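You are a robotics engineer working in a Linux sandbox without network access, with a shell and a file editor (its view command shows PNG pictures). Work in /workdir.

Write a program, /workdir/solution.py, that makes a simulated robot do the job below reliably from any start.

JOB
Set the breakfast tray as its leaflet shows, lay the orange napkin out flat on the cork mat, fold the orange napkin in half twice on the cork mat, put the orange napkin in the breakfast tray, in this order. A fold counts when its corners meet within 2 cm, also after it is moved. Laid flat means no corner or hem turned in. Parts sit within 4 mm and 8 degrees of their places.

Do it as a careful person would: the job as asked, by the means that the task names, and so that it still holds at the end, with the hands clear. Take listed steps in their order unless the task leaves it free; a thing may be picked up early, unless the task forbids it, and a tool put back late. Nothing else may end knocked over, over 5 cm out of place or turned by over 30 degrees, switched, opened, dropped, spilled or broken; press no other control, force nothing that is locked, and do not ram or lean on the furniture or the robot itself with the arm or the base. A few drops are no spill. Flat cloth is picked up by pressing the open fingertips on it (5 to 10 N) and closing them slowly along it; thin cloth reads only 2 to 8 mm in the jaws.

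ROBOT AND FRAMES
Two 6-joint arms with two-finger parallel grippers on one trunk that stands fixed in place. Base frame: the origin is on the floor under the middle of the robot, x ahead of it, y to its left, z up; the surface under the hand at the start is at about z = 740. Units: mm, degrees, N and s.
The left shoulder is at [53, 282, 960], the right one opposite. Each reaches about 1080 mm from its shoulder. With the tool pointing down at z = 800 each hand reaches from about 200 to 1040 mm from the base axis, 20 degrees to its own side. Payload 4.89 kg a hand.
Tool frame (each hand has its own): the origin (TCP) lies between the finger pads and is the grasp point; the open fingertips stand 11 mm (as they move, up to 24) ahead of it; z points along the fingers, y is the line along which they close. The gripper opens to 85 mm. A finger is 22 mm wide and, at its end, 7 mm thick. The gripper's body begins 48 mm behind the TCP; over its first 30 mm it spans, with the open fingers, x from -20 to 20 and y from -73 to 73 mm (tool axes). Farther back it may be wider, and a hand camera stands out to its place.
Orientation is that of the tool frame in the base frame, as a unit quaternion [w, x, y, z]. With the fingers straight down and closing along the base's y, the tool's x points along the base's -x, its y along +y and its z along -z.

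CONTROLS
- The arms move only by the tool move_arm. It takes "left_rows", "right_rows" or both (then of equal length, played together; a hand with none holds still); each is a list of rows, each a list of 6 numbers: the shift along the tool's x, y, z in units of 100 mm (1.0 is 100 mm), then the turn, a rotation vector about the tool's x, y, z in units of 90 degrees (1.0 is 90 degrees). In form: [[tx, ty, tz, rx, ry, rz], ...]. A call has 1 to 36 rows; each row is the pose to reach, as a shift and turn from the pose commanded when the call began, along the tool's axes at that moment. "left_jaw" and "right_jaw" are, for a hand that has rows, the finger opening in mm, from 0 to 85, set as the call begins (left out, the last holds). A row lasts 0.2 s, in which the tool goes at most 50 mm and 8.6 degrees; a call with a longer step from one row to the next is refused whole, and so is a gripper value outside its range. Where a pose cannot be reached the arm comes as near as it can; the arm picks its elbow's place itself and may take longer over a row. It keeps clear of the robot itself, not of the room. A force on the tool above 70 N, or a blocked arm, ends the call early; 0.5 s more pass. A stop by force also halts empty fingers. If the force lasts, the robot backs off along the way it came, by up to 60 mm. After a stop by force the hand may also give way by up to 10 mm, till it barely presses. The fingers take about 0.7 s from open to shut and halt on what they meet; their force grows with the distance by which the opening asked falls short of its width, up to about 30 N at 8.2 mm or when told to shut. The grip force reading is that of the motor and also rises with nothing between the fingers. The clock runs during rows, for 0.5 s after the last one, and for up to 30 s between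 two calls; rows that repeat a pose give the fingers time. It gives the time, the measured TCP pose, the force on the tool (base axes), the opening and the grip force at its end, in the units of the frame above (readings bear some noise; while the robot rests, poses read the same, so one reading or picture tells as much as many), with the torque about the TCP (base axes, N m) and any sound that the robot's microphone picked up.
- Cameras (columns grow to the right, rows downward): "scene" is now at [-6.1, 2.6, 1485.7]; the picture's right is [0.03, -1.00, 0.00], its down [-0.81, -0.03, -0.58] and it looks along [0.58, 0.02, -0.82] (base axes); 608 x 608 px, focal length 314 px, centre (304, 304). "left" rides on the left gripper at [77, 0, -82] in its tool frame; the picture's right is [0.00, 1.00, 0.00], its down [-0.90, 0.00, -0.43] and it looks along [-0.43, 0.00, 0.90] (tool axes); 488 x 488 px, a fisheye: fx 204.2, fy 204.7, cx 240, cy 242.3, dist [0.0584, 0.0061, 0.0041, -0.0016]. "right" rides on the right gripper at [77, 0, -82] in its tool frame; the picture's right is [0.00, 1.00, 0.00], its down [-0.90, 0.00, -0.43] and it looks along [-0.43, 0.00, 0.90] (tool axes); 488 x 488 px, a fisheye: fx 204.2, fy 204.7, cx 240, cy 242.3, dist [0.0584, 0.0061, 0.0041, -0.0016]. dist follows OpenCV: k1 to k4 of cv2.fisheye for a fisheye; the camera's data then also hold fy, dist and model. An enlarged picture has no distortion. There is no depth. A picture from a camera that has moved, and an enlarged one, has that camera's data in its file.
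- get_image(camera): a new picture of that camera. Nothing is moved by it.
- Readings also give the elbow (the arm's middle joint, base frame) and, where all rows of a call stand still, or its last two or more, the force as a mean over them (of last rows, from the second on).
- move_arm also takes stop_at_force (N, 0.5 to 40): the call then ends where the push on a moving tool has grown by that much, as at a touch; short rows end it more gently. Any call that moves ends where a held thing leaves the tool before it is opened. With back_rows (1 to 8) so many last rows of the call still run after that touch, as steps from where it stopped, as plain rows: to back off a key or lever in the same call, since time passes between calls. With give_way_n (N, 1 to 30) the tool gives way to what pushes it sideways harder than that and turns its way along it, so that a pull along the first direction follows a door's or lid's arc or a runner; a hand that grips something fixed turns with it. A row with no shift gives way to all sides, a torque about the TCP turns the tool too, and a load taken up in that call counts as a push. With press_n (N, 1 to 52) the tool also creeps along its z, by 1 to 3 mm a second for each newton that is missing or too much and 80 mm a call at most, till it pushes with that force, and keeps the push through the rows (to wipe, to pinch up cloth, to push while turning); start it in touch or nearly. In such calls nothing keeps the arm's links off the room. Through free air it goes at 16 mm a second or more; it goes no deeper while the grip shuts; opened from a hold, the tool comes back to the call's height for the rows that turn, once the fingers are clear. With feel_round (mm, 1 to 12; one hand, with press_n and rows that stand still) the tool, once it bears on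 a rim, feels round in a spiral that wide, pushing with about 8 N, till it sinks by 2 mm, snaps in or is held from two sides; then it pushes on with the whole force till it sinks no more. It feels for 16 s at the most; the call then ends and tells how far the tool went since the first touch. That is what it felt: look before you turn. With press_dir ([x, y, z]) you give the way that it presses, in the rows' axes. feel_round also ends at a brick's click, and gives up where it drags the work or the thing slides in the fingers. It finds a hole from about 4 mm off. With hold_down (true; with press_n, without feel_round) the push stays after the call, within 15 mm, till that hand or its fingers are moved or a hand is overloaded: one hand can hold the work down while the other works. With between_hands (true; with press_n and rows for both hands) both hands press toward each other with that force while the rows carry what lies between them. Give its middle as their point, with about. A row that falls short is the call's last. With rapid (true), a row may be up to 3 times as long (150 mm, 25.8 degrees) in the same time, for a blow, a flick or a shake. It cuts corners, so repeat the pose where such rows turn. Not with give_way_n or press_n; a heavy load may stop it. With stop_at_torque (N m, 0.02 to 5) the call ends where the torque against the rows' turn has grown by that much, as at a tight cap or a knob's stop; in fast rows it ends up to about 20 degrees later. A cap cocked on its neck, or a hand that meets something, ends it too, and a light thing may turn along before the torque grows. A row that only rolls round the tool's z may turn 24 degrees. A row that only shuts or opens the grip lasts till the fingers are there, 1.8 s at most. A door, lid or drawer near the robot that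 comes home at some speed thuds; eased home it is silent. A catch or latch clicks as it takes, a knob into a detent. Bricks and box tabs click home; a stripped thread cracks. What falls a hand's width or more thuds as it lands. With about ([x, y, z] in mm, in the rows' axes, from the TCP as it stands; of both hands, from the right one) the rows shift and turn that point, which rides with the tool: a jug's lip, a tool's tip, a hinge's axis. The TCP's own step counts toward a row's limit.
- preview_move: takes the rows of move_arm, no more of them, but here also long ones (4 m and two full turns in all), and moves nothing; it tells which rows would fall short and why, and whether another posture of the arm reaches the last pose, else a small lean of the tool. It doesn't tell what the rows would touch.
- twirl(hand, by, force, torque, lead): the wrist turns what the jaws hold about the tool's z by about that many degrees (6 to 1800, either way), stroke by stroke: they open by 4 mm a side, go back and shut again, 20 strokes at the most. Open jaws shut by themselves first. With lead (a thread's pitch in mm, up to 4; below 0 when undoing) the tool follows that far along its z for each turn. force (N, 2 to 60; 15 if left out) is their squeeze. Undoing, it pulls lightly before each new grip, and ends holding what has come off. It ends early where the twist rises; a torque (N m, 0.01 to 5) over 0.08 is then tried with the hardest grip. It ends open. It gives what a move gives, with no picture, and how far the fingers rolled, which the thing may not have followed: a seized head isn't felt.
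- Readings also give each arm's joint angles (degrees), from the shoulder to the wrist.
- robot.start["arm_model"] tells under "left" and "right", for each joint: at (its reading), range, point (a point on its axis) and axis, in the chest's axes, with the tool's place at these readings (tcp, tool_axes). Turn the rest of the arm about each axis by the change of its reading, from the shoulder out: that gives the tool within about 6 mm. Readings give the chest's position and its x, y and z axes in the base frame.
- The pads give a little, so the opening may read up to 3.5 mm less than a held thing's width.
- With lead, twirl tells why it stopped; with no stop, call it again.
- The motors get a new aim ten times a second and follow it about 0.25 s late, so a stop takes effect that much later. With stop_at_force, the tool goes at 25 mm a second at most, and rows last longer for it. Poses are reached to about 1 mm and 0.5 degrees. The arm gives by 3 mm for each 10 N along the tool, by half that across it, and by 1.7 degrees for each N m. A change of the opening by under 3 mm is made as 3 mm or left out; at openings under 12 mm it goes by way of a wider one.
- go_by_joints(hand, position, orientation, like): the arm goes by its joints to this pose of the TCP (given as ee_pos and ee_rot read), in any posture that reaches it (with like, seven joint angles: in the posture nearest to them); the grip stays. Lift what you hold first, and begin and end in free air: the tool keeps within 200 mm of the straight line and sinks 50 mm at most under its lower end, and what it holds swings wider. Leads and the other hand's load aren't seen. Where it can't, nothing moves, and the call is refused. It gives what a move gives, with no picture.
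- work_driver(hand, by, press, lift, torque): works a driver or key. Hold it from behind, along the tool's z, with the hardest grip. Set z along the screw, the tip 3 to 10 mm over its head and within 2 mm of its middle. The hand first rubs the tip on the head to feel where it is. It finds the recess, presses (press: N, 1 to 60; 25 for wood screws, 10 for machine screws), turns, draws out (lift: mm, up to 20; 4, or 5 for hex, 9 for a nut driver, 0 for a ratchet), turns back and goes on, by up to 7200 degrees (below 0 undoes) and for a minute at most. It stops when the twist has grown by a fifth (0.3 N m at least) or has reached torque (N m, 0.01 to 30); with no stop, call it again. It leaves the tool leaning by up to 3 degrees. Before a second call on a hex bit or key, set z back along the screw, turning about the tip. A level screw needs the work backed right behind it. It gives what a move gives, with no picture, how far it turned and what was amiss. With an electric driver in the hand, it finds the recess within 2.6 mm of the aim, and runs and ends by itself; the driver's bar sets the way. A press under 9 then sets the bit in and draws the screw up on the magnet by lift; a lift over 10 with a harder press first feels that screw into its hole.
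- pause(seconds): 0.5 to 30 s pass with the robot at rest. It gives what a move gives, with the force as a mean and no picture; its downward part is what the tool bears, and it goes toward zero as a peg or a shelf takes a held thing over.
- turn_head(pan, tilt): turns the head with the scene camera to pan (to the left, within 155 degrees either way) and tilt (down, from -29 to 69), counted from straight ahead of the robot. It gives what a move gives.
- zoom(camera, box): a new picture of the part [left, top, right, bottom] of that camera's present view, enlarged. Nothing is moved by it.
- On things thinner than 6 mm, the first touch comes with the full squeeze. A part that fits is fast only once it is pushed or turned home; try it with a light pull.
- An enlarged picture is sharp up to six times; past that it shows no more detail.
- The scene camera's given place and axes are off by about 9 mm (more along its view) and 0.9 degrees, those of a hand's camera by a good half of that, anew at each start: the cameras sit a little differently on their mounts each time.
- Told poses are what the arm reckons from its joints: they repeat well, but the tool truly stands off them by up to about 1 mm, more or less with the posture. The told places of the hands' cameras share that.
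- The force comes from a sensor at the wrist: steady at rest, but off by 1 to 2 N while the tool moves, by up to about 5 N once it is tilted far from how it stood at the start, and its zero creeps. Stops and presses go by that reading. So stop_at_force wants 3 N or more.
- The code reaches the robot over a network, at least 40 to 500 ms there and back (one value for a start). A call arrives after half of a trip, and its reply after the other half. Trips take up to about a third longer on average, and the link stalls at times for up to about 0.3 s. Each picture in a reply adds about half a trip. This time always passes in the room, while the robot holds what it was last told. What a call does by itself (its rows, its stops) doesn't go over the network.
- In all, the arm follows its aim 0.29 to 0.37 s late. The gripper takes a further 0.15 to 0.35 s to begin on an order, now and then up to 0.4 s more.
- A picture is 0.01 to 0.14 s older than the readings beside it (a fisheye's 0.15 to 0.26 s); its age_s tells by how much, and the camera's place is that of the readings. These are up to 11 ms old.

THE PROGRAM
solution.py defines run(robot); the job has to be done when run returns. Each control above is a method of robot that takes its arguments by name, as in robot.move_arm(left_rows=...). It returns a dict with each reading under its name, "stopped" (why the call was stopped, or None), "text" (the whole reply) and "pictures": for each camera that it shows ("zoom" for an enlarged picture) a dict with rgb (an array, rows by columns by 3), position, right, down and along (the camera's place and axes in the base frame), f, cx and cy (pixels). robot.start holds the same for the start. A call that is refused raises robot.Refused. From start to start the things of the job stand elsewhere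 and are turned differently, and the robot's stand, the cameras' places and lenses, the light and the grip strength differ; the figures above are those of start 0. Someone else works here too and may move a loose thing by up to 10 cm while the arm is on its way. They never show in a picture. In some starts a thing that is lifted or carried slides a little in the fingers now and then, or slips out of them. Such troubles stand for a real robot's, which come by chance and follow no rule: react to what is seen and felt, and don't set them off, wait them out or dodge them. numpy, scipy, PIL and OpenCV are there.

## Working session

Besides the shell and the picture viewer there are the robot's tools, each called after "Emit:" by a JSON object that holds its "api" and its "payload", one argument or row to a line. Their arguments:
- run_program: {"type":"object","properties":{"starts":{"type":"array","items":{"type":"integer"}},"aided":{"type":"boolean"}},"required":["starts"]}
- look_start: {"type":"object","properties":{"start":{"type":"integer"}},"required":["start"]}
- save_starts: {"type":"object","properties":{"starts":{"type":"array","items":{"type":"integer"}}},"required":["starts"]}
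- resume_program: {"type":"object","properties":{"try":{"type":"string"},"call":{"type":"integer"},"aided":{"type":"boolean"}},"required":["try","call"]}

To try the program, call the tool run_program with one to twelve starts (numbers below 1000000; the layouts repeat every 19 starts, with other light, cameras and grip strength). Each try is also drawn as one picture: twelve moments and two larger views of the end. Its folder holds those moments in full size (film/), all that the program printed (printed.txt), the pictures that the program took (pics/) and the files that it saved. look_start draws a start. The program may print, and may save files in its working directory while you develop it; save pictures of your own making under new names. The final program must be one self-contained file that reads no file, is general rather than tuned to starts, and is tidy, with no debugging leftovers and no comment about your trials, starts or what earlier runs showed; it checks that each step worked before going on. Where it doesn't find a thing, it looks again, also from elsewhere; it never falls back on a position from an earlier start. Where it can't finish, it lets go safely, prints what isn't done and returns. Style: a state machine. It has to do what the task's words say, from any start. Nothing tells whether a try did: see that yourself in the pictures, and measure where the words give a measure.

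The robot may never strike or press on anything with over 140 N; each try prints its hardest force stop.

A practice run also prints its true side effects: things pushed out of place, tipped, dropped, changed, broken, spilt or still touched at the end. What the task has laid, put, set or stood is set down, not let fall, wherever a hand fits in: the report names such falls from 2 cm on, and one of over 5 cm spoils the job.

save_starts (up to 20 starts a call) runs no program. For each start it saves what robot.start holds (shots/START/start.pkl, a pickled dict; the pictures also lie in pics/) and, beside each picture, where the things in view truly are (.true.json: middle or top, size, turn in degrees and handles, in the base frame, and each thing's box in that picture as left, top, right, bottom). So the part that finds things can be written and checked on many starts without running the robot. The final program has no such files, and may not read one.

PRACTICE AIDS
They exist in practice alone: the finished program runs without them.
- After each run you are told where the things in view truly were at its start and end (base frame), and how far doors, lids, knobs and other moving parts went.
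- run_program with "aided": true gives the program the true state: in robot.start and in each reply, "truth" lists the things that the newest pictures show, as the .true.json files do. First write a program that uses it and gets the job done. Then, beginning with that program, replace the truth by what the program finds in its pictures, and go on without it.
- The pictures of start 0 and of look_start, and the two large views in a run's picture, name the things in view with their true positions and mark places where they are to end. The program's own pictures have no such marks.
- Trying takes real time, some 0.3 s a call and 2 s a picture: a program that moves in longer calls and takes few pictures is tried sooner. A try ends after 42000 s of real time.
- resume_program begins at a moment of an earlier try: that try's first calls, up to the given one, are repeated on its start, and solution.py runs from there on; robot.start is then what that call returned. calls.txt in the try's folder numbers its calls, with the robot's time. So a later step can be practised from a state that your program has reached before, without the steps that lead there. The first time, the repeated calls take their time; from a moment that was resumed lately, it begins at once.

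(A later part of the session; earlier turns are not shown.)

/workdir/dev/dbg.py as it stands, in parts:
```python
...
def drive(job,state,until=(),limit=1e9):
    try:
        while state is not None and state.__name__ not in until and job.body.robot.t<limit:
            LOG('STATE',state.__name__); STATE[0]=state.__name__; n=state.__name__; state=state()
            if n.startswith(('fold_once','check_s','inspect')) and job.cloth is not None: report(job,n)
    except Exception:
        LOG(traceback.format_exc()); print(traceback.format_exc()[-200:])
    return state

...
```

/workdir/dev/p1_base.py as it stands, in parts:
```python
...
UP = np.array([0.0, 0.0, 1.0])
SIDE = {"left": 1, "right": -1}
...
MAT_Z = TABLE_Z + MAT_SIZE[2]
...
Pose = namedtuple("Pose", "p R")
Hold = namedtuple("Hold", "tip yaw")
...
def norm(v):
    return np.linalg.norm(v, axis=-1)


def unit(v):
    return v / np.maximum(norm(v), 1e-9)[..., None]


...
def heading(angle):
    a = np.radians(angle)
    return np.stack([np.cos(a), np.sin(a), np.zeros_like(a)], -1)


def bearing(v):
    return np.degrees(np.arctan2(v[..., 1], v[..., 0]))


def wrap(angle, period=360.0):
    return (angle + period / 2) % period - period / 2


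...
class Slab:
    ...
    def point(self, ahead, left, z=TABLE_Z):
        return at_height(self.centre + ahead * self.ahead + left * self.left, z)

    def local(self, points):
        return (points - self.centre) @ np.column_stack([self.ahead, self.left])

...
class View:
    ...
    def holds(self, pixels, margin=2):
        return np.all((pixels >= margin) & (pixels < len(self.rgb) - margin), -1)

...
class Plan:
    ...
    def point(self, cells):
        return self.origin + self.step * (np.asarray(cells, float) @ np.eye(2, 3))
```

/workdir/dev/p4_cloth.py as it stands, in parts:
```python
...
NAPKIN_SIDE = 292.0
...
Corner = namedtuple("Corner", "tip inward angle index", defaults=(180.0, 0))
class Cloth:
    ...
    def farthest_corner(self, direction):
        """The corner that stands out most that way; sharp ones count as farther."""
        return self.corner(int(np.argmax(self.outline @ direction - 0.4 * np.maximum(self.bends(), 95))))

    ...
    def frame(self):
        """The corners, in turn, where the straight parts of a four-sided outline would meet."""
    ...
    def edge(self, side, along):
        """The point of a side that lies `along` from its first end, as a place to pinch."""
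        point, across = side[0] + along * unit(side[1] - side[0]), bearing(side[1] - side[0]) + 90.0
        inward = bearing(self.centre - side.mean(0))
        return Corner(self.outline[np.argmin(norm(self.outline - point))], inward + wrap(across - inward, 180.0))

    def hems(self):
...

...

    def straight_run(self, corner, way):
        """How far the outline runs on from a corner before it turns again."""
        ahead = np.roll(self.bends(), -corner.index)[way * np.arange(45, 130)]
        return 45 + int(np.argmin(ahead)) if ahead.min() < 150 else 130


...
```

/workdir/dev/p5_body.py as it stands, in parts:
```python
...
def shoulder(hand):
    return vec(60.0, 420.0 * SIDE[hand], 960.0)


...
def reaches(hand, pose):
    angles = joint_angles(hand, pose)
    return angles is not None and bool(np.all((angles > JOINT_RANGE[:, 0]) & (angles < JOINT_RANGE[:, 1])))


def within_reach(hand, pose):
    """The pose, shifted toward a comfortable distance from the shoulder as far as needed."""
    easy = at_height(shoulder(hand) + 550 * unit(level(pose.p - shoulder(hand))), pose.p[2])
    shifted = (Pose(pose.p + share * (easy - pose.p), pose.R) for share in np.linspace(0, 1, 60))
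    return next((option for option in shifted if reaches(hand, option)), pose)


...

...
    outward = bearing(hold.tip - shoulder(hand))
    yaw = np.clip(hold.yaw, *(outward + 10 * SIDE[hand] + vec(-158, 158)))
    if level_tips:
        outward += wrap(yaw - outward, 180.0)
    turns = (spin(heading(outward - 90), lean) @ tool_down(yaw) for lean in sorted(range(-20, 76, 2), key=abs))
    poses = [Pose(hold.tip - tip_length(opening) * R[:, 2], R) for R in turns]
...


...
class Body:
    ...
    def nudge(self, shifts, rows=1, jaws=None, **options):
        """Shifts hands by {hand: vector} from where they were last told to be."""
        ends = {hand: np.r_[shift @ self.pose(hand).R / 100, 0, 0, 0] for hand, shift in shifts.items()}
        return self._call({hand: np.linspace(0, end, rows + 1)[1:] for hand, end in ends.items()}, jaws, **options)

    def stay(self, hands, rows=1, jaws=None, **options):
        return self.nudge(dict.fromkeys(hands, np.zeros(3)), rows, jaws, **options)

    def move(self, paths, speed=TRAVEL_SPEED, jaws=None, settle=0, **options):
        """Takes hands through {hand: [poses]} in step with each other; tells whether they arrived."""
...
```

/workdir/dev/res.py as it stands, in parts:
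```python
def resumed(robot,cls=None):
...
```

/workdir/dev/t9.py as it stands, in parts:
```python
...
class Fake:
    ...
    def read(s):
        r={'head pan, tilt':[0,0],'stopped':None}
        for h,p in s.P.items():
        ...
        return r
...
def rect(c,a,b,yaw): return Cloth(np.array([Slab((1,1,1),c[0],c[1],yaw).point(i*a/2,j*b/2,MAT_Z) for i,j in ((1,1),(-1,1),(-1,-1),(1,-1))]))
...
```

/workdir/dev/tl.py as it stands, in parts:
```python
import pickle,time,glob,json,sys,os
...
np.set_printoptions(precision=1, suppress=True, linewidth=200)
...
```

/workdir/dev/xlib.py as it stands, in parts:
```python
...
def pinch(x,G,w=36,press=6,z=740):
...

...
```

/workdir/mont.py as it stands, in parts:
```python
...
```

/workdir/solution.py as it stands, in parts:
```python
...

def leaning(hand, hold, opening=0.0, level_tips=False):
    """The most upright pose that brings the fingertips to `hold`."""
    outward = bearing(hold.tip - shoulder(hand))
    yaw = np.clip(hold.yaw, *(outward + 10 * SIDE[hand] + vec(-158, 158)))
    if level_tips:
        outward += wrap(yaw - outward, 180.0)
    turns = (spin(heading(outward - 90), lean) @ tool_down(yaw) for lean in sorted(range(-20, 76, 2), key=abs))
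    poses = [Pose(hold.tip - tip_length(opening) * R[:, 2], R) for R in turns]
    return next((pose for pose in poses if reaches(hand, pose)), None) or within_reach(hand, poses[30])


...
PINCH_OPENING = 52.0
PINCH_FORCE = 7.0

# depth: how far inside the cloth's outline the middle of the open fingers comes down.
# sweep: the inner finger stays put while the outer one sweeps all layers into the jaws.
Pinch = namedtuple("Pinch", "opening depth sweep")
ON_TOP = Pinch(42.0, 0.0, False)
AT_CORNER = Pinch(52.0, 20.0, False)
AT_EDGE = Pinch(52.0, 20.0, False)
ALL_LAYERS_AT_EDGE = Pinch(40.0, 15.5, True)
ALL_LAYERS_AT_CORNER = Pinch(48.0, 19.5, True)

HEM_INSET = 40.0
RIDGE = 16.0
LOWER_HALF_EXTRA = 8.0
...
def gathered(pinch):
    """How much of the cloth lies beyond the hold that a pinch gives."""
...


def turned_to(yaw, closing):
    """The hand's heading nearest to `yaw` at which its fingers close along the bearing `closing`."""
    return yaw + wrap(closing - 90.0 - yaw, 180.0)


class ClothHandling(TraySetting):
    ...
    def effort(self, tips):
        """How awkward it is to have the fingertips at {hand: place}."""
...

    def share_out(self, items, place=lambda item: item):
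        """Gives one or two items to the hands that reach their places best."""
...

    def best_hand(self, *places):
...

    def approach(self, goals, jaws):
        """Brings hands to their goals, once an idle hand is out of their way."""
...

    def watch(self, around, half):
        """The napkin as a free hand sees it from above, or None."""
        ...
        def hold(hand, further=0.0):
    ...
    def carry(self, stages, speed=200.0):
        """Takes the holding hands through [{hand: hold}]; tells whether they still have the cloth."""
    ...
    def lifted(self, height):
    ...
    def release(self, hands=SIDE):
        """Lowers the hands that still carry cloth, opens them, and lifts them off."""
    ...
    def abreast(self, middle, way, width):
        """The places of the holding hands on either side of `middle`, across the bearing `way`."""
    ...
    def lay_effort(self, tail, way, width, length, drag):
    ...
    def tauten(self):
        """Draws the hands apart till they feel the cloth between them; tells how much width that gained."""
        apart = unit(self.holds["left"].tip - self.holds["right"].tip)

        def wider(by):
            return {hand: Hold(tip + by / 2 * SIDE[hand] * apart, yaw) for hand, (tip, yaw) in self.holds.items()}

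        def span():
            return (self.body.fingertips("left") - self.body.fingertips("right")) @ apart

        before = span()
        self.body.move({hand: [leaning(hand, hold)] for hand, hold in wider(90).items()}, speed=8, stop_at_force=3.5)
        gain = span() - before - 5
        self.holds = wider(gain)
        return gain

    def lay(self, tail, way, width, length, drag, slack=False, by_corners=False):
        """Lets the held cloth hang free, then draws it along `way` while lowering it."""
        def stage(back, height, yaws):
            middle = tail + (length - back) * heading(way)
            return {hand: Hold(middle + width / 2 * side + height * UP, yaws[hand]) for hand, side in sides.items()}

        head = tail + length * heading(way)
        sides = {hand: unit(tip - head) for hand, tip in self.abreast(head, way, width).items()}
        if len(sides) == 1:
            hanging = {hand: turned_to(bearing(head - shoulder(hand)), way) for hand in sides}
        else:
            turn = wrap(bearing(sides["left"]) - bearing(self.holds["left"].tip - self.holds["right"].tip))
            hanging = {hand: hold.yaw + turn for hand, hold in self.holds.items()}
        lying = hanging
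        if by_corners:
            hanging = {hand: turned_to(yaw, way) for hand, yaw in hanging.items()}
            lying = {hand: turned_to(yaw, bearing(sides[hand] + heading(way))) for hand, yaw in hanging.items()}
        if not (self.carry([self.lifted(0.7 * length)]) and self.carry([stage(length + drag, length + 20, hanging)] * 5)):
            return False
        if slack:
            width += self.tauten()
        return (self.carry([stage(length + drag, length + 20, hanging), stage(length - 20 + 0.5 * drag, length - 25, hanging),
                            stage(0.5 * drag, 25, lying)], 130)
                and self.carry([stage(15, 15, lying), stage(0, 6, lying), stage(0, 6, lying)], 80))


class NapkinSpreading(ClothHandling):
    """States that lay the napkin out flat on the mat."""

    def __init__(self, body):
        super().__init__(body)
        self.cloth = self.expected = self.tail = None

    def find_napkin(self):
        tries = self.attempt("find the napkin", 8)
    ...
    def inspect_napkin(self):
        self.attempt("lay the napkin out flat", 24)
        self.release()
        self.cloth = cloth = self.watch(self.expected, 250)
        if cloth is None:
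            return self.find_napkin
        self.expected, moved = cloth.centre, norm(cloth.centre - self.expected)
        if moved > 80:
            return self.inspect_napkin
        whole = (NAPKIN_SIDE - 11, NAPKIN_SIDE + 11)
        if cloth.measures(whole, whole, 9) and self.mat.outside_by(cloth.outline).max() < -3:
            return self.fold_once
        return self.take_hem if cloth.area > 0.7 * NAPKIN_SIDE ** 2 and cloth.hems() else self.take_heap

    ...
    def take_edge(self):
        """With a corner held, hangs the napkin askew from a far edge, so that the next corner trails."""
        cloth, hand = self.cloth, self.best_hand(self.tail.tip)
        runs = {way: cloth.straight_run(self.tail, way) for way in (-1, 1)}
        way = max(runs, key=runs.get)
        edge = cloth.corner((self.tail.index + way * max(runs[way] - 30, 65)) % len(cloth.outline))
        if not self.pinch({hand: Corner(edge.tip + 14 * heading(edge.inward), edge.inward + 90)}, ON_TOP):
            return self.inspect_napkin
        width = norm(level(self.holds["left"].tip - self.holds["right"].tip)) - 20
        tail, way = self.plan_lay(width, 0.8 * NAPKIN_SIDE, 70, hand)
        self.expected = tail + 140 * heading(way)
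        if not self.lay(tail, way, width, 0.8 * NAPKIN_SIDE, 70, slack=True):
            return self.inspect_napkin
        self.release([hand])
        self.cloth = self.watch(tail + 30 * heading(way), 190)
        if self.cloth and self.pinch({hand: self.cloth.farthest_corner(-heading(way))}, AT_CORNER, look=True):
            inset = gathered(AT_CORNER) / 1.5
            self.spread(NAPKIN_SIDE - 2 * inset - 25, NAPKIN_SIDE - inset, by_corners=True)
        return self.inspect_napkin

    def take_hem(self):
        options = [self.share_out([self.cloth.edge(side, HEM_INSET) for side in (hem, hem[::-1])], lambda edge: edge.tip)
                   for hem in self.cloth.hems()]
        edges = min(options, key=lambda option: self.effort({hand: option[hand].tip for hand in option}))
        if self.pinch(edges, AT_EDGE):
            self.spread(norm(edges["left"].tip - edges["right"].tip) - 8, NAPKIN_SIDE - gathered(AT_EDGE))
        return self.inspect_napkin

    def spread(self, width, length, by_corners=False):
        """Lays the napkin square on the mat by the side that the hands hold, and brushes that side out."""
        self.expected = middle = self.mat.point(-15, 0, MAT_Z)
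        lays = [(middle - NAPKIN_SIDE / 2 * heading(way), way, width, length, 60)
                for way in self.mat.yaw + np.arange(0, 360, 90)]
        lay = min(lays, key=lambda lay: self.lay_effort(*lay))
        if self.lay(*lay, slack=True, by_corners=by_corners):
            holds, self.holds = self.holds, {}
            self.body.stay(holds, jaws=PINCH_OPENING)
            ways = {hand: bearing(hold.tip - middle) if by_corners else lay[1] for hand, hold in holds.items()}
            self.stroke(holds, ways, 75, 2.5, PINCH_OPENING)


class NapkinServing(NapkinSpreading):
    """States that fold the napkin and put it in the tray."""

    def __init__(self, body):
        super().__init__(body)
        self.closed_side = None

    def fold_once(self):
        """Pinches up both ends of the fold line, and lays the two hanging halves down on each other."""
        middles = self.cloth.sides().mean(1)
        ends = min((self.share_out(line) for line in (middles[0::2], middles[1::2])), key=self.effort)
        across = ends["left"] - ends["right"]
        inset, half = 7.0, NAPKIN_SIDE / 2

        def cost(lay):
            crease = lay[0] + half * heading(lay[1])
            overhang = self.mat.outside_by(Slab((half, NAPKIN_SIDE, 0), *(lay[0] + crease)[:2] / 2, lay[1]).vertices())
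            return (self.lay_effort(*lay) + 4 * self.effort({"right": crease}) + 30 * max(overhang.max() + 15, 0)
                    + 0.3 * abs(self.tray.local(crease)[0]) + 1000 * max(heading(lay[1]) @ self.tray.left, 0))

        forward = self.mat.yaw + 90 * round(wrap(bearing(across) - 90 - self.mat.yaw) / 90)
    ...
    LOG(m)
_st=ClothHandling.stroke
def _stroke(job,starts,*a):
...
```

View /workdir/pics/m.png

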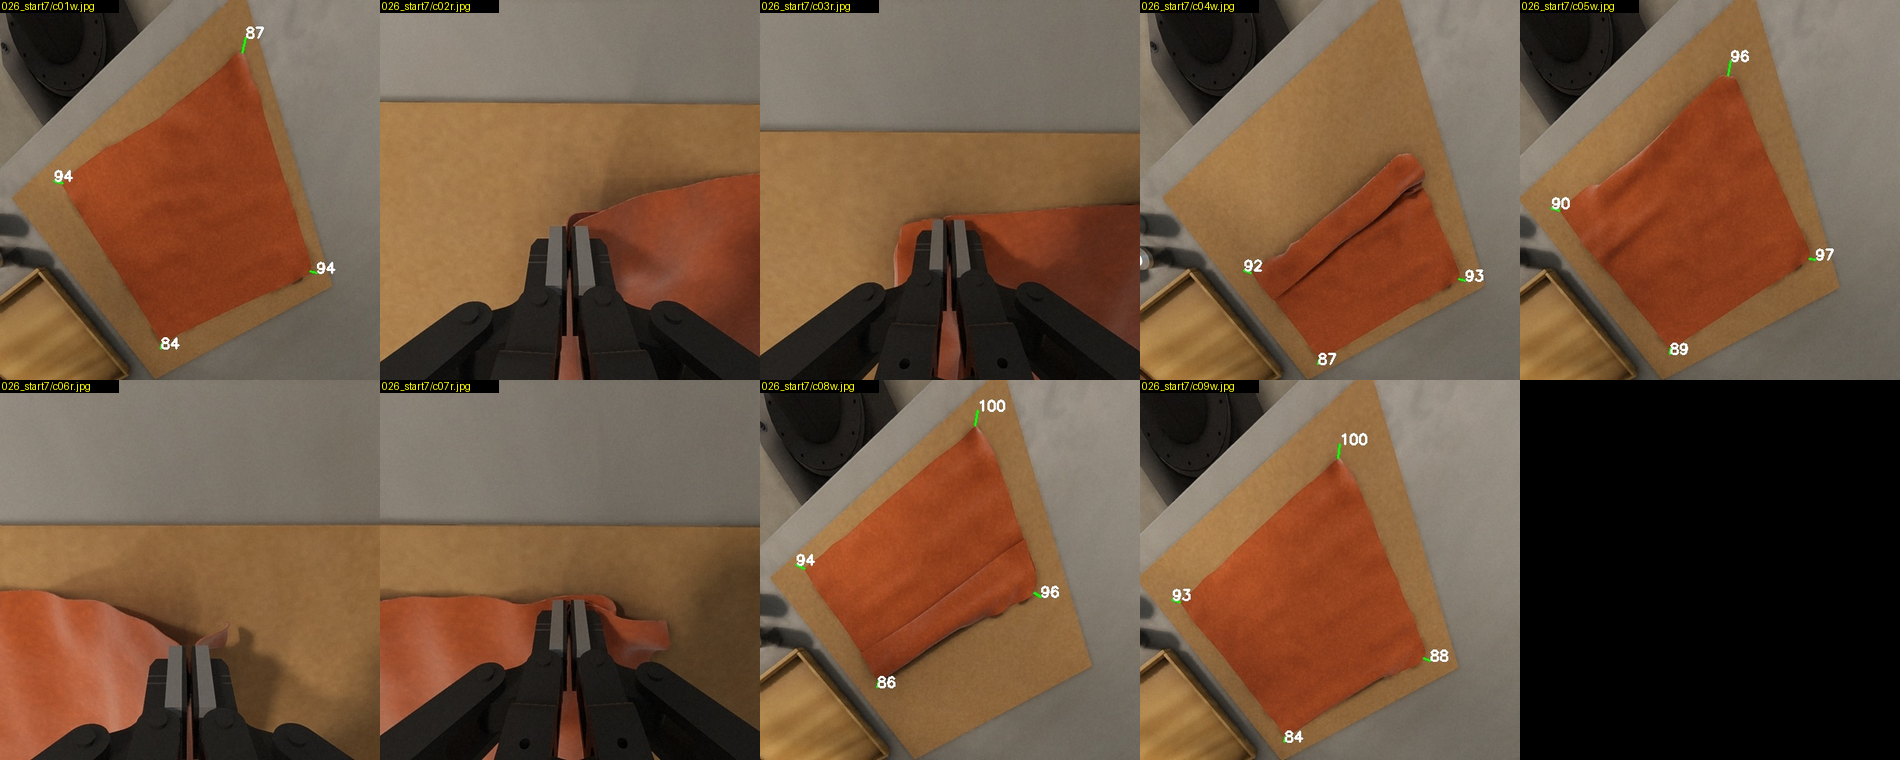

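```bash
cd /workdir; cp dev/p7_napkin.py dev/old_p7b.txt
python3 - <<'E'
s=open('dev/p7_napkin.py').read()
s=s.replace('AT_EDGE = Pinch(52.0, 20.0, False)\nALL','ALL').replace('HEM_INSET = 40.0\n','FLAP = 70.0\nEDGE_INSET = 8.0\n')
a=s.index('    def lay(self'); b=s.index('class NapkinSpreading')
s=s[:a]+'''    def lay(self, tail, way, width, length, drag, slack=False, flap=0.0):
        """Lets the held cloth hang free, then draws it along `way` while lowering it.

        A flap that hangs in front is laid down backward, so that it isn't tucked under.
        """
        def stages(*path):
            return [{hand: Hold(tail + ahead * heading(way) + width / 2 * side + height * UP, yaws[hand])
                     for hand, side in sides.items()} for ahead, height in path]

        head = tail + length * heading(way)
        sides = {hand: unit(tip - head) for hand, tip in self.abreast(head, way, width).items()}
        if len(sides) == 1:
            yaws = {hand: turned_to(bearing(head - shoulder(hand)), way) for hand in sides}
        else:
            turn = wrap(bearing(sides["left"]) - bearing(self.holds["left"].tip - self.holds["right"].tip))
            yaws = {hand: hold.yaw + turn for hand, hold in self.holds.items()}
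        hanging, touching = (-drag, length + 20), (20 - drag / 2, length - 25)
        if not (self.carry([self.lifted(0.7 * length)]) and self.carry(stages(hanging) * 5)):
            return False
        if slack:
            width += self.tauten()
        if flap:
            top = length - 0.45 * flap
            landing = (top - drag / 2, flap + 10), (top, flap + 10), (top - 45, flap - 18), (top - flap - 30, 6)
        else:
            landing = (length - drag / 2, 25), (length - 15, 15), (length, 6)
        return self.carry(stages(hanging, touching, landing[0]), 130) and self.carry(stages(*landing[1:], landing[-1]), 80)


'''+s[b:]
s=s.replace('''        whole = (NAPKIN_SIDE - 11, NAPKIN_SIDE + 11)''','''        whole = (NAPKIN_SIDE - 12, NAPKIN_SIDE + 12)''')
s=s.replace('''self.take_hem if cloth.area > 0.7 * NAPKIN_SIDE ** 2 and cloth.hems() else''','''self.take_sides if cloth.area > 0.45 * NAPKIN_SIDE ** 2 and cloth.hems() else''')
a=s.index('        self.cloth = self.watch(tail + 30'); b=s.index('class NapkinServing')
s=s[:a]+'''        self.cloth = self.watch(tail + 30 * heading(way), 190)
        self.tail = self.cloth and self.cloth.farthest_corner(-heading(way))
        (held,) = self.holds.values()
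        return self.take_next_corner if self.tail and norm(self.tail.tip - held.tip) > 190 else self.inspect_napkin

    def take_next_corner(self):
        """Hangs the napkin by two neighbouring corners and lays it down, so that the opposite hem lies straight."""
        if self.pinch({self.best_hand(self.tail.tip): self.tail}, AT_CORNER, look=True):
            inset = gathered(AT_CORNER) / 1.5
            self.lay(*self.plan_square_lay(1, NAPKIN_SIDE - 2 * inset - 25, NAPKIN_SIDE - inset), slack=True)
        return self.inspect_napkin

    def plan_square_lay(self, sense, width, length):
        """The easiest lay along the mat's axes that has the left hand on its left (sense 1) or its right (-1)."""
        def cost(lay):
            ends = self.abreast(lay[0] + length * heading(lay[1]), lay[1], width)
            return self.lay_effort(*lay) + 1e6 * (sense * (ends["left"] - ends["right"]) @ heading(lay[1] + 90) < 0)

        self.expected = self.mat.point(0, 0, MAT_Z)
        return min(((self.expected - NAPKIN_SIDE / 2 * heading(way), way, width, length, 50)
                    for way in self.mat.yaw + np.arange(0, 360, 90)), key=cost)

    def take_sides(self):
        """Hangs the napkin by its sides, away from the corners, and lays it down with a pleat behind its best hem."""
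        def grips(hem):
            return self.share_out([beside(self.cloth.edge(side, FLAP + RIDGE)) for side in (hem[1::-1], hem[2:])],
                                  lambda grip: grip.tip)

        def flaws(hem):
            awkward = self.effort({hand: grip.tip for hand, grip in grips(hem).items()})
            return (abs(norm(hem[2] - hem[1]) - NAPKIN_SIDE) + sum(map(self.cloth.gap_to, hem[1:3])) + 0.02 * awkward)

        hem = min(self.cloth.hems(), key=flaws)
        if not self.pinch(grips(hem), ON_TOP):
            return self.inspect_napkin
        across = self.holds["left"].tip - self.holds["right"].tip
        sense = np.sign(np.cross(hem[1] - hem[0], across)[2])
        lay = self.plan_square_lay(sense, norm(across) - 8, NAPKIN_SIDE - FLAP - 2 * RIDGE)
        self.way = lay[1]
        return self.pull_flat if self.lay(*lay, slack=True, flap=FLAP) else self.inspect_napkin

    def pull_flat(self):
        """Presses shut fingers on the leading hem, and slides it across the mat till the pleat is gone."""
        self.release()
        body, cloth, forward = self.body, self.watch(self.expected, 250), heading(self.way)
        hem = None if cloth is None else max(cloth.sides(), key=lambda side: side.mean(0) @ forward)
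        if hem is None or abs(norm(hem[1] - hem[0]) - NAPKIN_SIDE) > 70:
            return self.inspect_napkin
        edges = self.share_out([cloth.edge(side, 30) for side in (hem, hem[::-1])], lambda edge: edge.tip)
        tips = {hand: edge.tip + 14 * heading(edge.inward) for hand, edge in edges.items()}
        self.expected = self.mat.point(0, 0, MAT_Z) + 25 * forward
        middle, width = self.expected + (NAPKIN_SIDE / 2 - 14) * forward, norm(tips["left"] - tips["right"]) + 4
        goals = self.share_out([middle + side * width / 2 * heading(self.way + 90) for side in (-1, 1)])

        def pose(hand, height):
            return leaning(hand, Hold(tips[hand] + height * UP, turned_to(bearing(middle - shoulder(hand)), self.way)),
                           also=goals[hand] - tips[hand])

        if (self.approach({hand: pose(hand, 35) for hand in SIDE}, 0)
                and body.move({hand: [pose(hand, 5)] for hand in SIDE}, speed=100)):
            body.stay(SIDE, 3, press_n=SLIDE_FORCE)
            body.nudge({hand: goals[hand] - tips[hand] for hand in SIDE}, 16, press_n=SLIDE_FORCE)
            body.nudge(dict.fromkeys(SIDE, 20 * UP), 2)
        return self.inspect_napkin


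'''+s[b:]
s=s.replace("self.cloth = self.expected = self.tail = None","self.cloth = self.expected = self.tail = None\n        self.way = 0.0")
s=s.replace("PINCH_FORCE = 7.0\n","PINCH_FORCE = 7.0\nSLIDE_FORCE = 4.0\n")
s=s.replace('''def turned_to(''','''def beside(edge, inset=EDGE_INSET):
    """The place, just inside an edge, for a pinch that closes along that edge."""
    return Corner(edge.tip + inset * heading(edge.inward), edge.inward + 90)


def turned_to(''')
s=s.replace("Corner(edge.tip + 14 * heading(edge.inward), edge.inward + 90)}","beside(edge, 14)}")
s=s.replace("wider(90).items()}, speed=8,","wider(130).items()}, speed=10,")
s=s.replace("+ 0.3 * abs(self.tray.local(crease)[0]) + 1000 * max(heading(lay[1]) @ self.tray.left, 0))",
 "+ 0.3 * abs(self.tray.local(crease)[0]) + 1000 * max(heading(lay[1]) @ self.tray.left, 0)\n                    - 200 * heading(lay[1]) @ heading(self.way))")
s=s.replace('''            self.lay(*self.plan_square_lay(1, NAPKIN_SIDE - 2 * inset - 25, NAPKIN_SIDE - inset), slack=True)''',
'''            lay = self.plan_square_lay(1, NAPKIN_SIDE - 2 * inset - 25, NAPKIN_SIDE - inset)
            self.way = lay[1] + 180
            self.lay(*lay, slack=True)''')
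open('dev/p7_napkin.py','w').write(s)

s=open('dev/p4_cloth.py').read()
a=s.index('    def hems('); b=s.index('    def straight_run')
s=s[:a]+'''    def hems(self):
        """The long straight sides, each as the frame's corners in turn with its own two in the middle."""
        def is_hem(ring):
            lengths = norm(np.diff(ring, axis=0))
            return (-70 < lengths[1] - NAPKIN_SIDE < 25 and 125 < lengths.min() and lengths.max() < 400
                    and max(map(self.gap_to, np.linspace(*ring[1:3], 7)[1:-1])) < 10)

        return list(filter(is_hem, (np.roll(self.frame(), k, axis=0) for k in range(4))))

'''+s[b:]
open('dev/p4_cloth.py','w').write(s)

s=open('dev/p5_body.py').read()
s=s.replace('''def leaning(hand, hold, opening=0.0, level_tips=False):
    """The most upright pose that brings the fingertips to `hold`."""''','''def leaning(hand, hold, opening=0.0, level_tips=False, also=0.0):
    """The most upright pose that brings the fingertips to `hold`, and can be shifted from there by `also`."""''')
s=s.replace('''    return next((pose for pose in poses if reaches(hand, pose)), None) or within_reach(hand, poses[30])''',
'''    usable = (pose for pose in poses if reaches(hand, pose) and reaches(hand, Pose(pose.p + also, pose.R)))
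    return next(usable, None) or within_reach(hand, poses[30])''')
open('dev/p5_body.py','w').write(s)
s=open('dev/dbg.py').read()
a=s.index('_st=Cloth'); b=s.index('_tt=')
open('dev/dbg.py','w').write(s[:a]+s[b:])
E
cat dev/t9.py; cat dev/p6_tray.py
```

```text
exec(open('/workdir/dev/tl.py').read())
class Fake:
    def __init__(s):
        s.P={h:Pose(vec(600,300*SIDE[h],1050),tool_down(0)) for h in SIDE}; s.o=dict.fromkeys(SIDE,85.); s.start=s.read(); s.bad=0; s.lean=0
    def read(s):
        r={'head pan, tilt':[0,0],'stopped':None}
        for h,p in s.P.items():
            r[h+'_ee_pos']=p.p; r[h+'_ee_rot']=np.roll(Rotation.from_matrix(p.R).as_quat(),1); r[h+'_opening']=s.o[h]; r[h+'_gripper_force']=20
        return r
    def move_arm(s,**k):
        for h in SIDE:
            if h+'_rows' in k:
                p=last=s.P[h]
                for r in np.array(k[h+'_rows']):
                    q=Pose(p.p+p.R@r[:3]*100,p.R@Rotation.from_rotvec(r[3:]*np.pi/2).as_matrix())
                    assert norm(q.p-last.p)<50.01 and turn_between(q,last)<8.6
                    s.bad+=not reaches(h,q); last=q; s.lean=max(s.lean,np.degrees(np.arccos(min(1,-q.R[2,2]))))
                s.P[h]=q
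                if h+'_jaw' in k: s.o[h]=max(2,k[h+'_jaw'])
        return s.read()
def rect(c,a,b,yaw): return Cloth(np.array([Slab((1,1,1),c[0],c[1],yaw).point(i*a/2,j*b/2,MAT_Z) for i,j in ((1,1),(-1,1),(-1,-1),(1,-1))]))
for m in ((463,125,0),(613,-25,0),(713,125,0),(813,175,0),(663,-486,-45)):
    f=Fake(); j=NapkinServing(Body(f)); j.mat=Slab(MAT_SIZE,*m); j.tray=Slab(TRAY_SIZE,*j.mat.point(25,-385)[:2],m[2]); j.facing=.7*m[2]; print(m)
    for hs,w,l,n,d in ((['left'],0,366,'right',100),(['right'],0,366,'left',100),(SIDE,290,234,'left',70),(SIDE,290,234,'right',70)):
        j.holds=dict.fromkeys(hs); t0=time.time(); tail,way=j.plan_lay(w,l,d,n)
        print('  ',len(hs),n,j.mat.local(tail).round(),way-m[2],end=';')
    j.holds={}; print()
    _lay=j.lay
    def lay(*a,**k): print('   lay',j.mat.local(a[0]).round(),a[1]-m[2],end=''); return _lay(*a,**k)
    j.lay=lay
    j.cloth=rect(j.mat.point(-15,0),292,292,m[2])
    for st,w in ((j.take_hem,None),(j.fold_once,lambda c,h:rect(c,146,292,bearing(j.closed_side))),(j.fold_twice,None),(j.check_square,lambda c,h:rect(c,146,146,m[2])),(j.serve,None),(j.check_served,lambda c,h:rect(c,146,146,m[2]+45))):
        j.watch=w; f.bad=f.lean=0; n=st(); print('  ',st.__name__,'->',n and n.__name__,'bad',f.bad,'lean',int(f.lean),j.mat.local(j.expected).round())
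# ----------------------------------------------------------- state machine

PARK_Z = 1120.0
HOVER_Z = 880.0
CARRY_Z = 812.0


class Stuck(Exception):
    """The job cannot be finished."""


class Survey:
    """States that find the mat and the tray. Each state is a method that returns the next one."""

    def __init__(self, body):
        self.body = body
        self.facing = body.readings["head pan, tilt"][0]
        self.mat = self.tray = None
        self.attempts = Counter()

    def attempt(self, what, limit):
        """Counts one more go at something, and tells how many came before."""
        if self.attempts[what] >= limit:
            raise Stuck("could not " + what)
        self.attempts[what] += 1
        return self.attempts[what] - 1

    def parking(self, hand):
        angle = 1.5 * self.facing + 22 * SIDE[hand]
        return Pose(at_height(shoulder(hand) + 430 * heading(angle), PARK_Z), tool_down(angle + 18 * SIDE[hand]))

    def find_mat(self):
        tries = self.attempt("find the cork mat", 5)
        self.body.travel({hand: self.parking(hand) for hand in SIDE}, PARK_Z)
        self.body.turn_head(self.facing + (0, 25, -25, 50, -50)[tries], 48)
        self.mat = find_slab(self.body.look("scene"), MAT_SIZE, 700 * heading(self.facing), self.facing)
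        return self.find_tray if self.mat else self.find_mat

    def find_tray(self):
        tries = self.attempt("find the tray", 8)
        over = self.mat.point(-30, (-350, -500, -200, 0)[tries % 4], 1050)
        self.body.travel({"right": camera_over("right", over, self.mat.yaw)}, 1050, jaws=85, settle=1)
        self.tray = find_slab(self.body.look("right"), TRAY_SIZE, over, self.mat.yaw)
        return self.calibrate_cameras if self.tray else self.find_tray

    def calibrate_cameras(self):
        """Finds how the cameras sit on their mounts, from the tray's and the mat's edges."""
        body, mat = self.body, self.mat
        pictures = [("right", body.zoom("right", circle(self.tray.centre, 235)).picture),
                    ("scene", body.zoom("scene", circle(mat.centre, 300)).picture)]
        body.travel({"left": camera_over("left", mat.point(-60, 100, 1060), mat.yaw)}, 1060, jaws=85, settle=2)
        pictures.append(("left", body.zoom("left", Slab((420, 420, 0), *mat.place).vertices()).picture))
        for turn, z in ((-75, 910), (0, 870), (85, 910)):
            spots = {hand: mat.point(-160, 160 * side) for hand, side in SIDE.items()}
            body.travel({hand: camera_over(hand, at_height(spots[hand], z), mat.yaw + turn) for hand in SIDE},
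                        z, jaws=85, settle=2)
            pictures += [(hand, body.zoom(hand, circle(spots[hand], 110)).picture) for hand in SIDE]
        errors, self.mat, self.tray, seen = calibrate(pictures, mat, self.tray)
        body.errors.update(errors)
        return self.choose_part if seen > 0.6 else self.find_mat


class TraySetting(Survey):
    """States that stand the parts in the tray's rack, with the right hand."""

    def __init__(self, body):
        super().__init__(body)
        self.waiting = list(PARTS)
        self.things = []
        self.target = self.width = None

    @property
    def part(self):
        return self.waiting[0]

    def loose(self, kind):
        return [thing.foot for thing in self.things if thing.kind == kind]

    def note(self, seen):
        """Updates where the things stand that are not in the rack yet."""
        seats = [seat_of(part, self.tray) for part in PARTS if part not in self.waiting]
        for thing in seen:
            if all(norm(level(thing.foot - seat)) > 20 for seat in seats):
                self.forget(thing.foot)
                if thing.kind != "pot":
                    self.things = [old for old in self.things if old.kind != thing.kind]
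                self.things.append(thing)

    def forget(self, place):
        self.things = [thing for thing in self.things if norm(level(thing.foot - place)) > 22]

    def missing(self):
        wanted = Counter(part.kind for part in self.waiting)
        return [kind for kind in wanted if len(self.loose(kind)) != wanted[kind]]

    def choose_part(self):
        if not self.waiting:
            return self.find_napkin
        if self.part.kind in self.missing():
            return self.search_parts
        feet = self.loose(self.part.kind)
        self.target = feet[0]
        return self.tell_salt if len(feet) > 1 else self.pick_part

    def search_parts(self):
        """Looks over the tray's surroundings, tile by tile, till everything still needed is found."""
        tries = self.attempt("find the " + self.part.name, 5)
        ahead, left, z = ((-70, 0, 1020), (-150, -80, 980), (-120, 150, 980))[tries % 3]
        self.body.travel({"right": camera_over("right", self.tray.point(ahead, left, z), self.tray.yaw)},
                         HOVER_Z, jaws=85, settle=2)
        self.things = []
        for tile in ((-180, 130), (-180, -40), (-180, -210), (-30, -240), (-150, 280), (-30, -70), (-30, 100),
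                     (0, 270), (120, -240)):
            centre = self.tray.point(*tile)
            self.note(find_things(self.body.zoom("right", circle(centre + 40 * UP, 115)), centre, 150))
            if not self.missing():
                break
        return self.choose_part

    def tell_salt(self):
        """Looks at both pots from the side; the paler one holds the salt."""
        self.attempt("tell the salt from the pepper", 8)
        shades = []
        for foot in self.loose("pot"):
            others = [thing.foot for thing in self.things if thing.foot is not foot]

            def free_view(turn):
                line = foot + np.outer((30, 50, 70), heading(self.tray.yaw + turn))
                return min(45, *(norm((line - other)[:, :2]).min() for other in others))

            side = max((-60, 60, -90, 90, -30, 30), key=free_view)
            eye = at_height(foot + 190 * heading(self.tray.yaw + side), HOVER_Z)
            self.body.travel({"right": camera_over("right", eye, self.tray.yaw - 45 * np.sign(side))},
                             HOVER_Z, jaws=85, settle=1)
            view = self.body.zoom("right", circle(foot + 25 * UP, 60))
            seen = nearest(find_things(view, foot, 40, ["pot"]), "pot", foot, 15)
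            if seen is None:
                return self.search_parts
            shades.append(paleness(view, seen))
        self.target = self.loose("pot")[int(np.argmax(shades))]
        return self.pick_part if max(shades) > 1.15 * min(shades) else self.search_parts

    def sight(self, pose, jaws):
        """Goes to the pose and gives (view, the target's mark as seen), or None if it has gone."""
        self.body.travel({"right": pose}, pose.p[2], jaws=jaws, settle=2)
        view = self.body.zoom("right", circle(self.target + 40 * UP, 75))
        seen = find_things(view, self.target, 110)
        foot = nearest(seen, self.part.kind, self.target, 18)
        self.forget(self.target)
        self.note(seen)
        return None if foot is None else (view, foot + SHAPES[self.part.kind].mark * UP)

    def grip_yaw(self, opening):
        others = [thing for thing in self.things if norm(level(thing.foot - self.target)) > 22]
        others += [Thing(part.kind, seat_of(part, self.tray)) for part in PARTS
                   if part not in self.waiting and part.hole != self.part.hole]
        yaws = self.tray.yaw + np.arange(-90, 91, 10)
        return max(yaws, key=lambda yaw: min(finger_room(self.target, yaw, opening, others, self.tray), 12)
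                   - 0.01 * abs(yaw - self.tray.yaw))

    def pick_part(self):
        self.attempt("pick up the " + self.part.name, 7)
        body, shape = self.body, SHAPES[self.part.kind]
        opening = 2 * shape.radius + 14
        first = self.sight(camera_over("right", at_height(self.target, HOVER_Z), self.tray.yaw), 85)
        if first is None:
            return self.choose_part
        self.target = first[1] - shape.mark * UP
        grip = tool_down(self.grip_yaw(opening))
        second = self.sight(Pose(at_height(self.target, HOVER_Z - 20), grip), opening)
        if second is None:
            return self.choose_part
        foot = triangulate([first, second]) - shape.mark * UP
        if not -3 < foot[2] - TABLE_Z < 32 or norm(level(foot - self.target)) > 6:
            return self.choose_part
        lift = self.part.tips + tip_length(2 * shape.radius)
        arrived = (body.move({"right": [Pose(foot + (shape.height + 32) * UP, grip)]})
                   and body.move({"right": [Pose(foot + lift * UP, grip)]}, speed=25, stop_at_force=5))
        if arrived:
            body.stay(["right"], jaws=2 * shape.radius - (5 if self.part.kind == "egg" else 10))
            self.width = body.opening("right")
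            if abs(self.width - 2 * shape.radius) < 4.5:
                self.forget(foot)
                return self.carry_part
        self.let_go()
        return self.search_parts

    def let_go(self):
        self.body.stay(["right"], jaws=2 * SHAPES[self.part.kind].radius + 10)
        self.body.move({"right": [self.body.raised("right", HOVER_Z)]}, speed=120, settle=1)

    def holding(self):
        return self.body.opening("right") > self.width - 2

    def carry_part(self):
        """Brings the part over the rack, and takes a fresh look at where the tray stands."""
        body = self.body
        body.travel({"right": camera_over("right", self.tray.point(-40, RACK_LINE, HOVER_Z + 15), self.tray.yaw)},
                    HOVER_Z, settle=2)
        if self.holding():
            rack = np.array([self.tray.point(a, b, 760) for a in (-130, 130) for b in (-180, 0)])
            tray, seen = refine_slab(body.zoom("right", rack), self.tray)
            if seen > 0.2:
                self.tray = tray
            return self.seat_part
        self.let_go()
        return self.search_parts

    def seat_part(self):
        body, part = self.body, self.part
        home = Pose(seat_of(part, self.tray) + (part.tips + tip_length(self.width)) * UP, tool_down(self.tray.yaw))
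        body.travel({"right": Pose(home.p + (RACK_DEPTH + 14) * UP, home.R)}, HOVER_Z + 15, settle=1)
        if self.holding():
            body.move({"right": [Pose(home.p - 3 * UP, home.R)]}, speed=12, stop_at_force=3.5)
            if part.kind != "egg" and body.pose("right").p[2] > home.p[2] + 4:
                body.stay(["right"], 5, press_n=6, feel_round=4)
        self.let_go()
        return self.check_part

    def check_part(self):
        seat = seat_of(self.part, self.tray)
        view = self.body.zoom("right", circle(seat + 40 * UP, 45))
        if nearest(find_things(view, seat, 50, [self.part.kind]), self.part.kind, seat, 3.5) is None:
            return self.search_parts
        self.waiting.pop(0)
        return self.choose_part
```

```bash
cd /workdir; python3 - <<'E'
s=open('dev/t9.py').read()
s=s.replace("(j.take_hem,None),(j.fold_once","(j.take_sides,None),(j.pull_flat,lambda c,h:rect(c-80*heading(j.way),130,292,j.way)),(j.inspect_napkin,lambda c,h:rect(c,292,292,j.way)),(j.fold_once")
s=s.replace("    for hs,w,l,n,d in (","    for hs,w,l,n,d in 0*(")
open('dev/t9.py','w').write(s)
E
python3 dev/t9.py
cat > dev/e7.py <<'E'
def run(robot):
    spy,job=resumed(robot); job.expected=job.mat.point(0,0,MAT_Z); job.cloth=job.watch(job.expected,250)
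    drive(job,job.take_sides,limit=400)
E
sed -i "s/('fold_once','check_s','inspect')/('fold_once','check_s','inspect')/" dev/dbg.py; ./rs 022_start7 e7.py
```

```text
(463, 125, 0)

   lay [146.  -0.] 180   take_sides -> pull_flat bad 0 lean 0 [0. 0.]
   pull_flat -> inspect_napkin bad 0 lean 0 [-25.  -0.]
   inspect_napkin -> fold_once bad 0 lean 0 [-25.  -0.]
   lay [140. -20.] 180   fold_once -> fold_twice bad 0 lean 0 [ 67. -20.]
   fold_twice -> check_square bad 0 lean 1 [72. 53.]
   check_square -> serve bad 0 lean 0 [72. 53.]
   serve -> check_served bad 0 lean 1 [  25. -350.]
   check_served -> None bad 0 lean 0 [  25. -350.]
(613, -25, 0)

   lay [146.  -0.] 180   take_sides -> pull_flat bad 0 lean 0 [0. 0.]
   pull_flat -> inspect_napkin bad 0 lean 0 [-25.   0.]
   inspect_napkin -> fold_once bad 0 lean 0 [-25.  -0.]
   lay [140. -20.] 180   fold_once -> fold_twice bad 0 lean 0 [ 67. -20.]
   fold_twice -> check_square bad 0 lean 1 [72. 53.]
   check_square -> serve bad 0 lean 0 [72. 53.]
   serve -> check_served bad 0 lean 1 [  25. -350.]
   check_served -> None bad 0 lean 0 [  25. -350.]
(713, 125, 0)

   lay [146.  -0.] 180   take_sides -> pull_flat bad 0 lean 14 [0. 0.]
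   pull_flat -> inspect_napkin bad 0 lean 0 [-25.  -0.]
   inspect_napkin -> fold_once bad 0 lean 0 [-25.  -0.]
   lay [ 40. -20.] 180   fold_once -> fold_twice bad 0 lean 0 [-33. -20.]
   fold_twice -> check_square bad 0 lean 1 [-28.  53.]
   check_square -> serve bad 0 lean 0 [-28.  53.]
   serve -> check_served bad 0 lean 1 [  25. -350.]
   check_served -> None bad 0 lean 0 [  25. -350.]
(813, 175, 0)

   lay [146.  -0.] 180   take_sides -> pull_flat bad 0 lean 40 [0. 0.]
   pull_flat -> inspect_napkin bad 0 lean 3 [-25.  -0.]
   inspect_napkin -> fold_once bad 0 lean 0 [-25.  -0.]
   lay [-20. -20.] 180   fold_once -> fold_twice bad 0 lean 3 [-93. -20.]
   fold_twice -> check_square bad 0 lean 1 [-88.  53.]
   check_square -> serve bad 0 lean 0 [-88.  53.]
   serve -> check_served bad 0 lean 2 [  25. -350.]
   check_served -> None bad 0 lean 0 [  25. -350.]
(663, -486, -45)

   lay [  0. 146.] 270   take_sides -> pull_flat bad 0 lean 40 [0. 0.]
   pull_flat -> inspect_napkin bad 0 lean 26 [ -0. -25.]
   inspect_napkin -> fold_once bad 0 lean 0 [ -0. -25.]
   lay [-20. 160.] 270   fold_once -> fold_twice bad 0 lean 26 [-20.  87.]
   fold_twice -> check_square bad 0 lean 4 [53. 92.]
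   check_square -> serve bad 0 lean 0 [53. 92.]
   serve -> check_served bad 0 lean 1 [  25. -350.]
   check_served -> None bad 0 lean 0 [  25. -350.]
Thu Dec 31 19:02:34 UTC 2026
```

Emit:
{"api": "resume_program", "payload": {
  "try": "runs/022_start7",
  "call": 73,
  "aided": true
}}

```text
start 7: the program ran to its end; ended at 414 s after 82 calls; force stops 0; side effects: bt napkin is still touched; picture: runs/027_start7/film.png
truly, at the start (base frame, mm): egg cup middle [556.0, -425.0, 763.0], turned -90.0 degrees; boiled egg middle [548.0, -316.0, 767.0], turned 102.0 degrees; salt pot middle [523.0, -228.0, 768.0], turned -170.0 degrees; pepper pot middle [577.0, -231.0, 768.0], turned 34.0 degrees; little jam jar middle [612.0, -629.0, 762.0], turned -178.0 degrees; orange napkin middle [715.0, 349.0, 760.0], its own corners [[705.0, 367.0, 741.0], [676.0, 255.0, 743.0], [681.0, 328.0, 787.0], [772.0, 451.0, 741.0]], 22% lying open; cork mat top [713.0, 25.0, 743.0], turned -90.0 degrees; breakfast tray top [738.0, -320.0, 746.0], turned -90.0 degrees; egg ring middle [556.0, -502.0, 746.0], turned -90.0 degrees; breakfast tray middle [738.0, -360.0, 752.0], turned -90.0 degrees
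truly, at the end (base frame, mm): egg cup middle [556.0, -425.0, 763.0], turned -90.0 degrees; boiled egg middle [548.0, -316.0, 767.0], turned 102.0 degrees; salt pot middle [523.0, -228.0, 768.0], turned -170.0 degrees; pepper pot middle [577.0, -231.0, 768.0], turned 34.0 degrees; little jam jar middle [612.0, -629.0, 762.0], turned -178.0 degrees; orange napkin middle [644.0, 224.0, 748.0], its own corners [[750.0, 354.0, 751.0], [777.0, 228.0, 741.0], [571.0, 94.0, 752.0], [602.0, 118.0, 744.0]], 44% lying open; cork mat top [713.0, 25.0, 743.0], turned -90.0 degrees; breakfast tray top [738.0, -320.0, 746.0], turned -90.0 degrees; egg ring middle [556.0, -502.0, 746.0], turned -90.0 degrees
```

```bash
cd /workdir; python3 sm.py 027; ./lg 027_start7 | cut -c1-200 | grep "RESULT\|TAUT\|Error"; python3 mont.py pics/m.png 4 450 runs/027_start7/c*.jpg
```

```text
027_start7   [82 413.8s r1337 (.97) sides!S(.45) pull_flat(.67) INS sides!S(.36) pull_flat(.37) INS heap(.34) draw(.27) tail(.25) draw(.37) tail(.36) draw(.42) tail
 -> TAUT gain 17 span 283 [-0,-2,-0] [0,2,0]
RESULT inspect_napkin sides [321.9 274.3 300.4 135. ] gaps [40.2 3.5 6.9 1] | open 0.67 top 768.0 z [744. 751. 748. 744.] d01,12,23,30,02,13 [127.6 285. 254.6 294.3 330.9 351]
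 -> TAUT gain 83 span 355 [0,-1,-0] [0,2,-0]
RESULT inspect_napkin sides [110. 445.5 102.3 349] gaps [23.9 66.3 0.9 2] | open 0.37 top 769.0 z [757. 754. 752. 744.] d01,12,23,30,02,13 [169.1 236.2 145.3 256.5 389.5 93]
```

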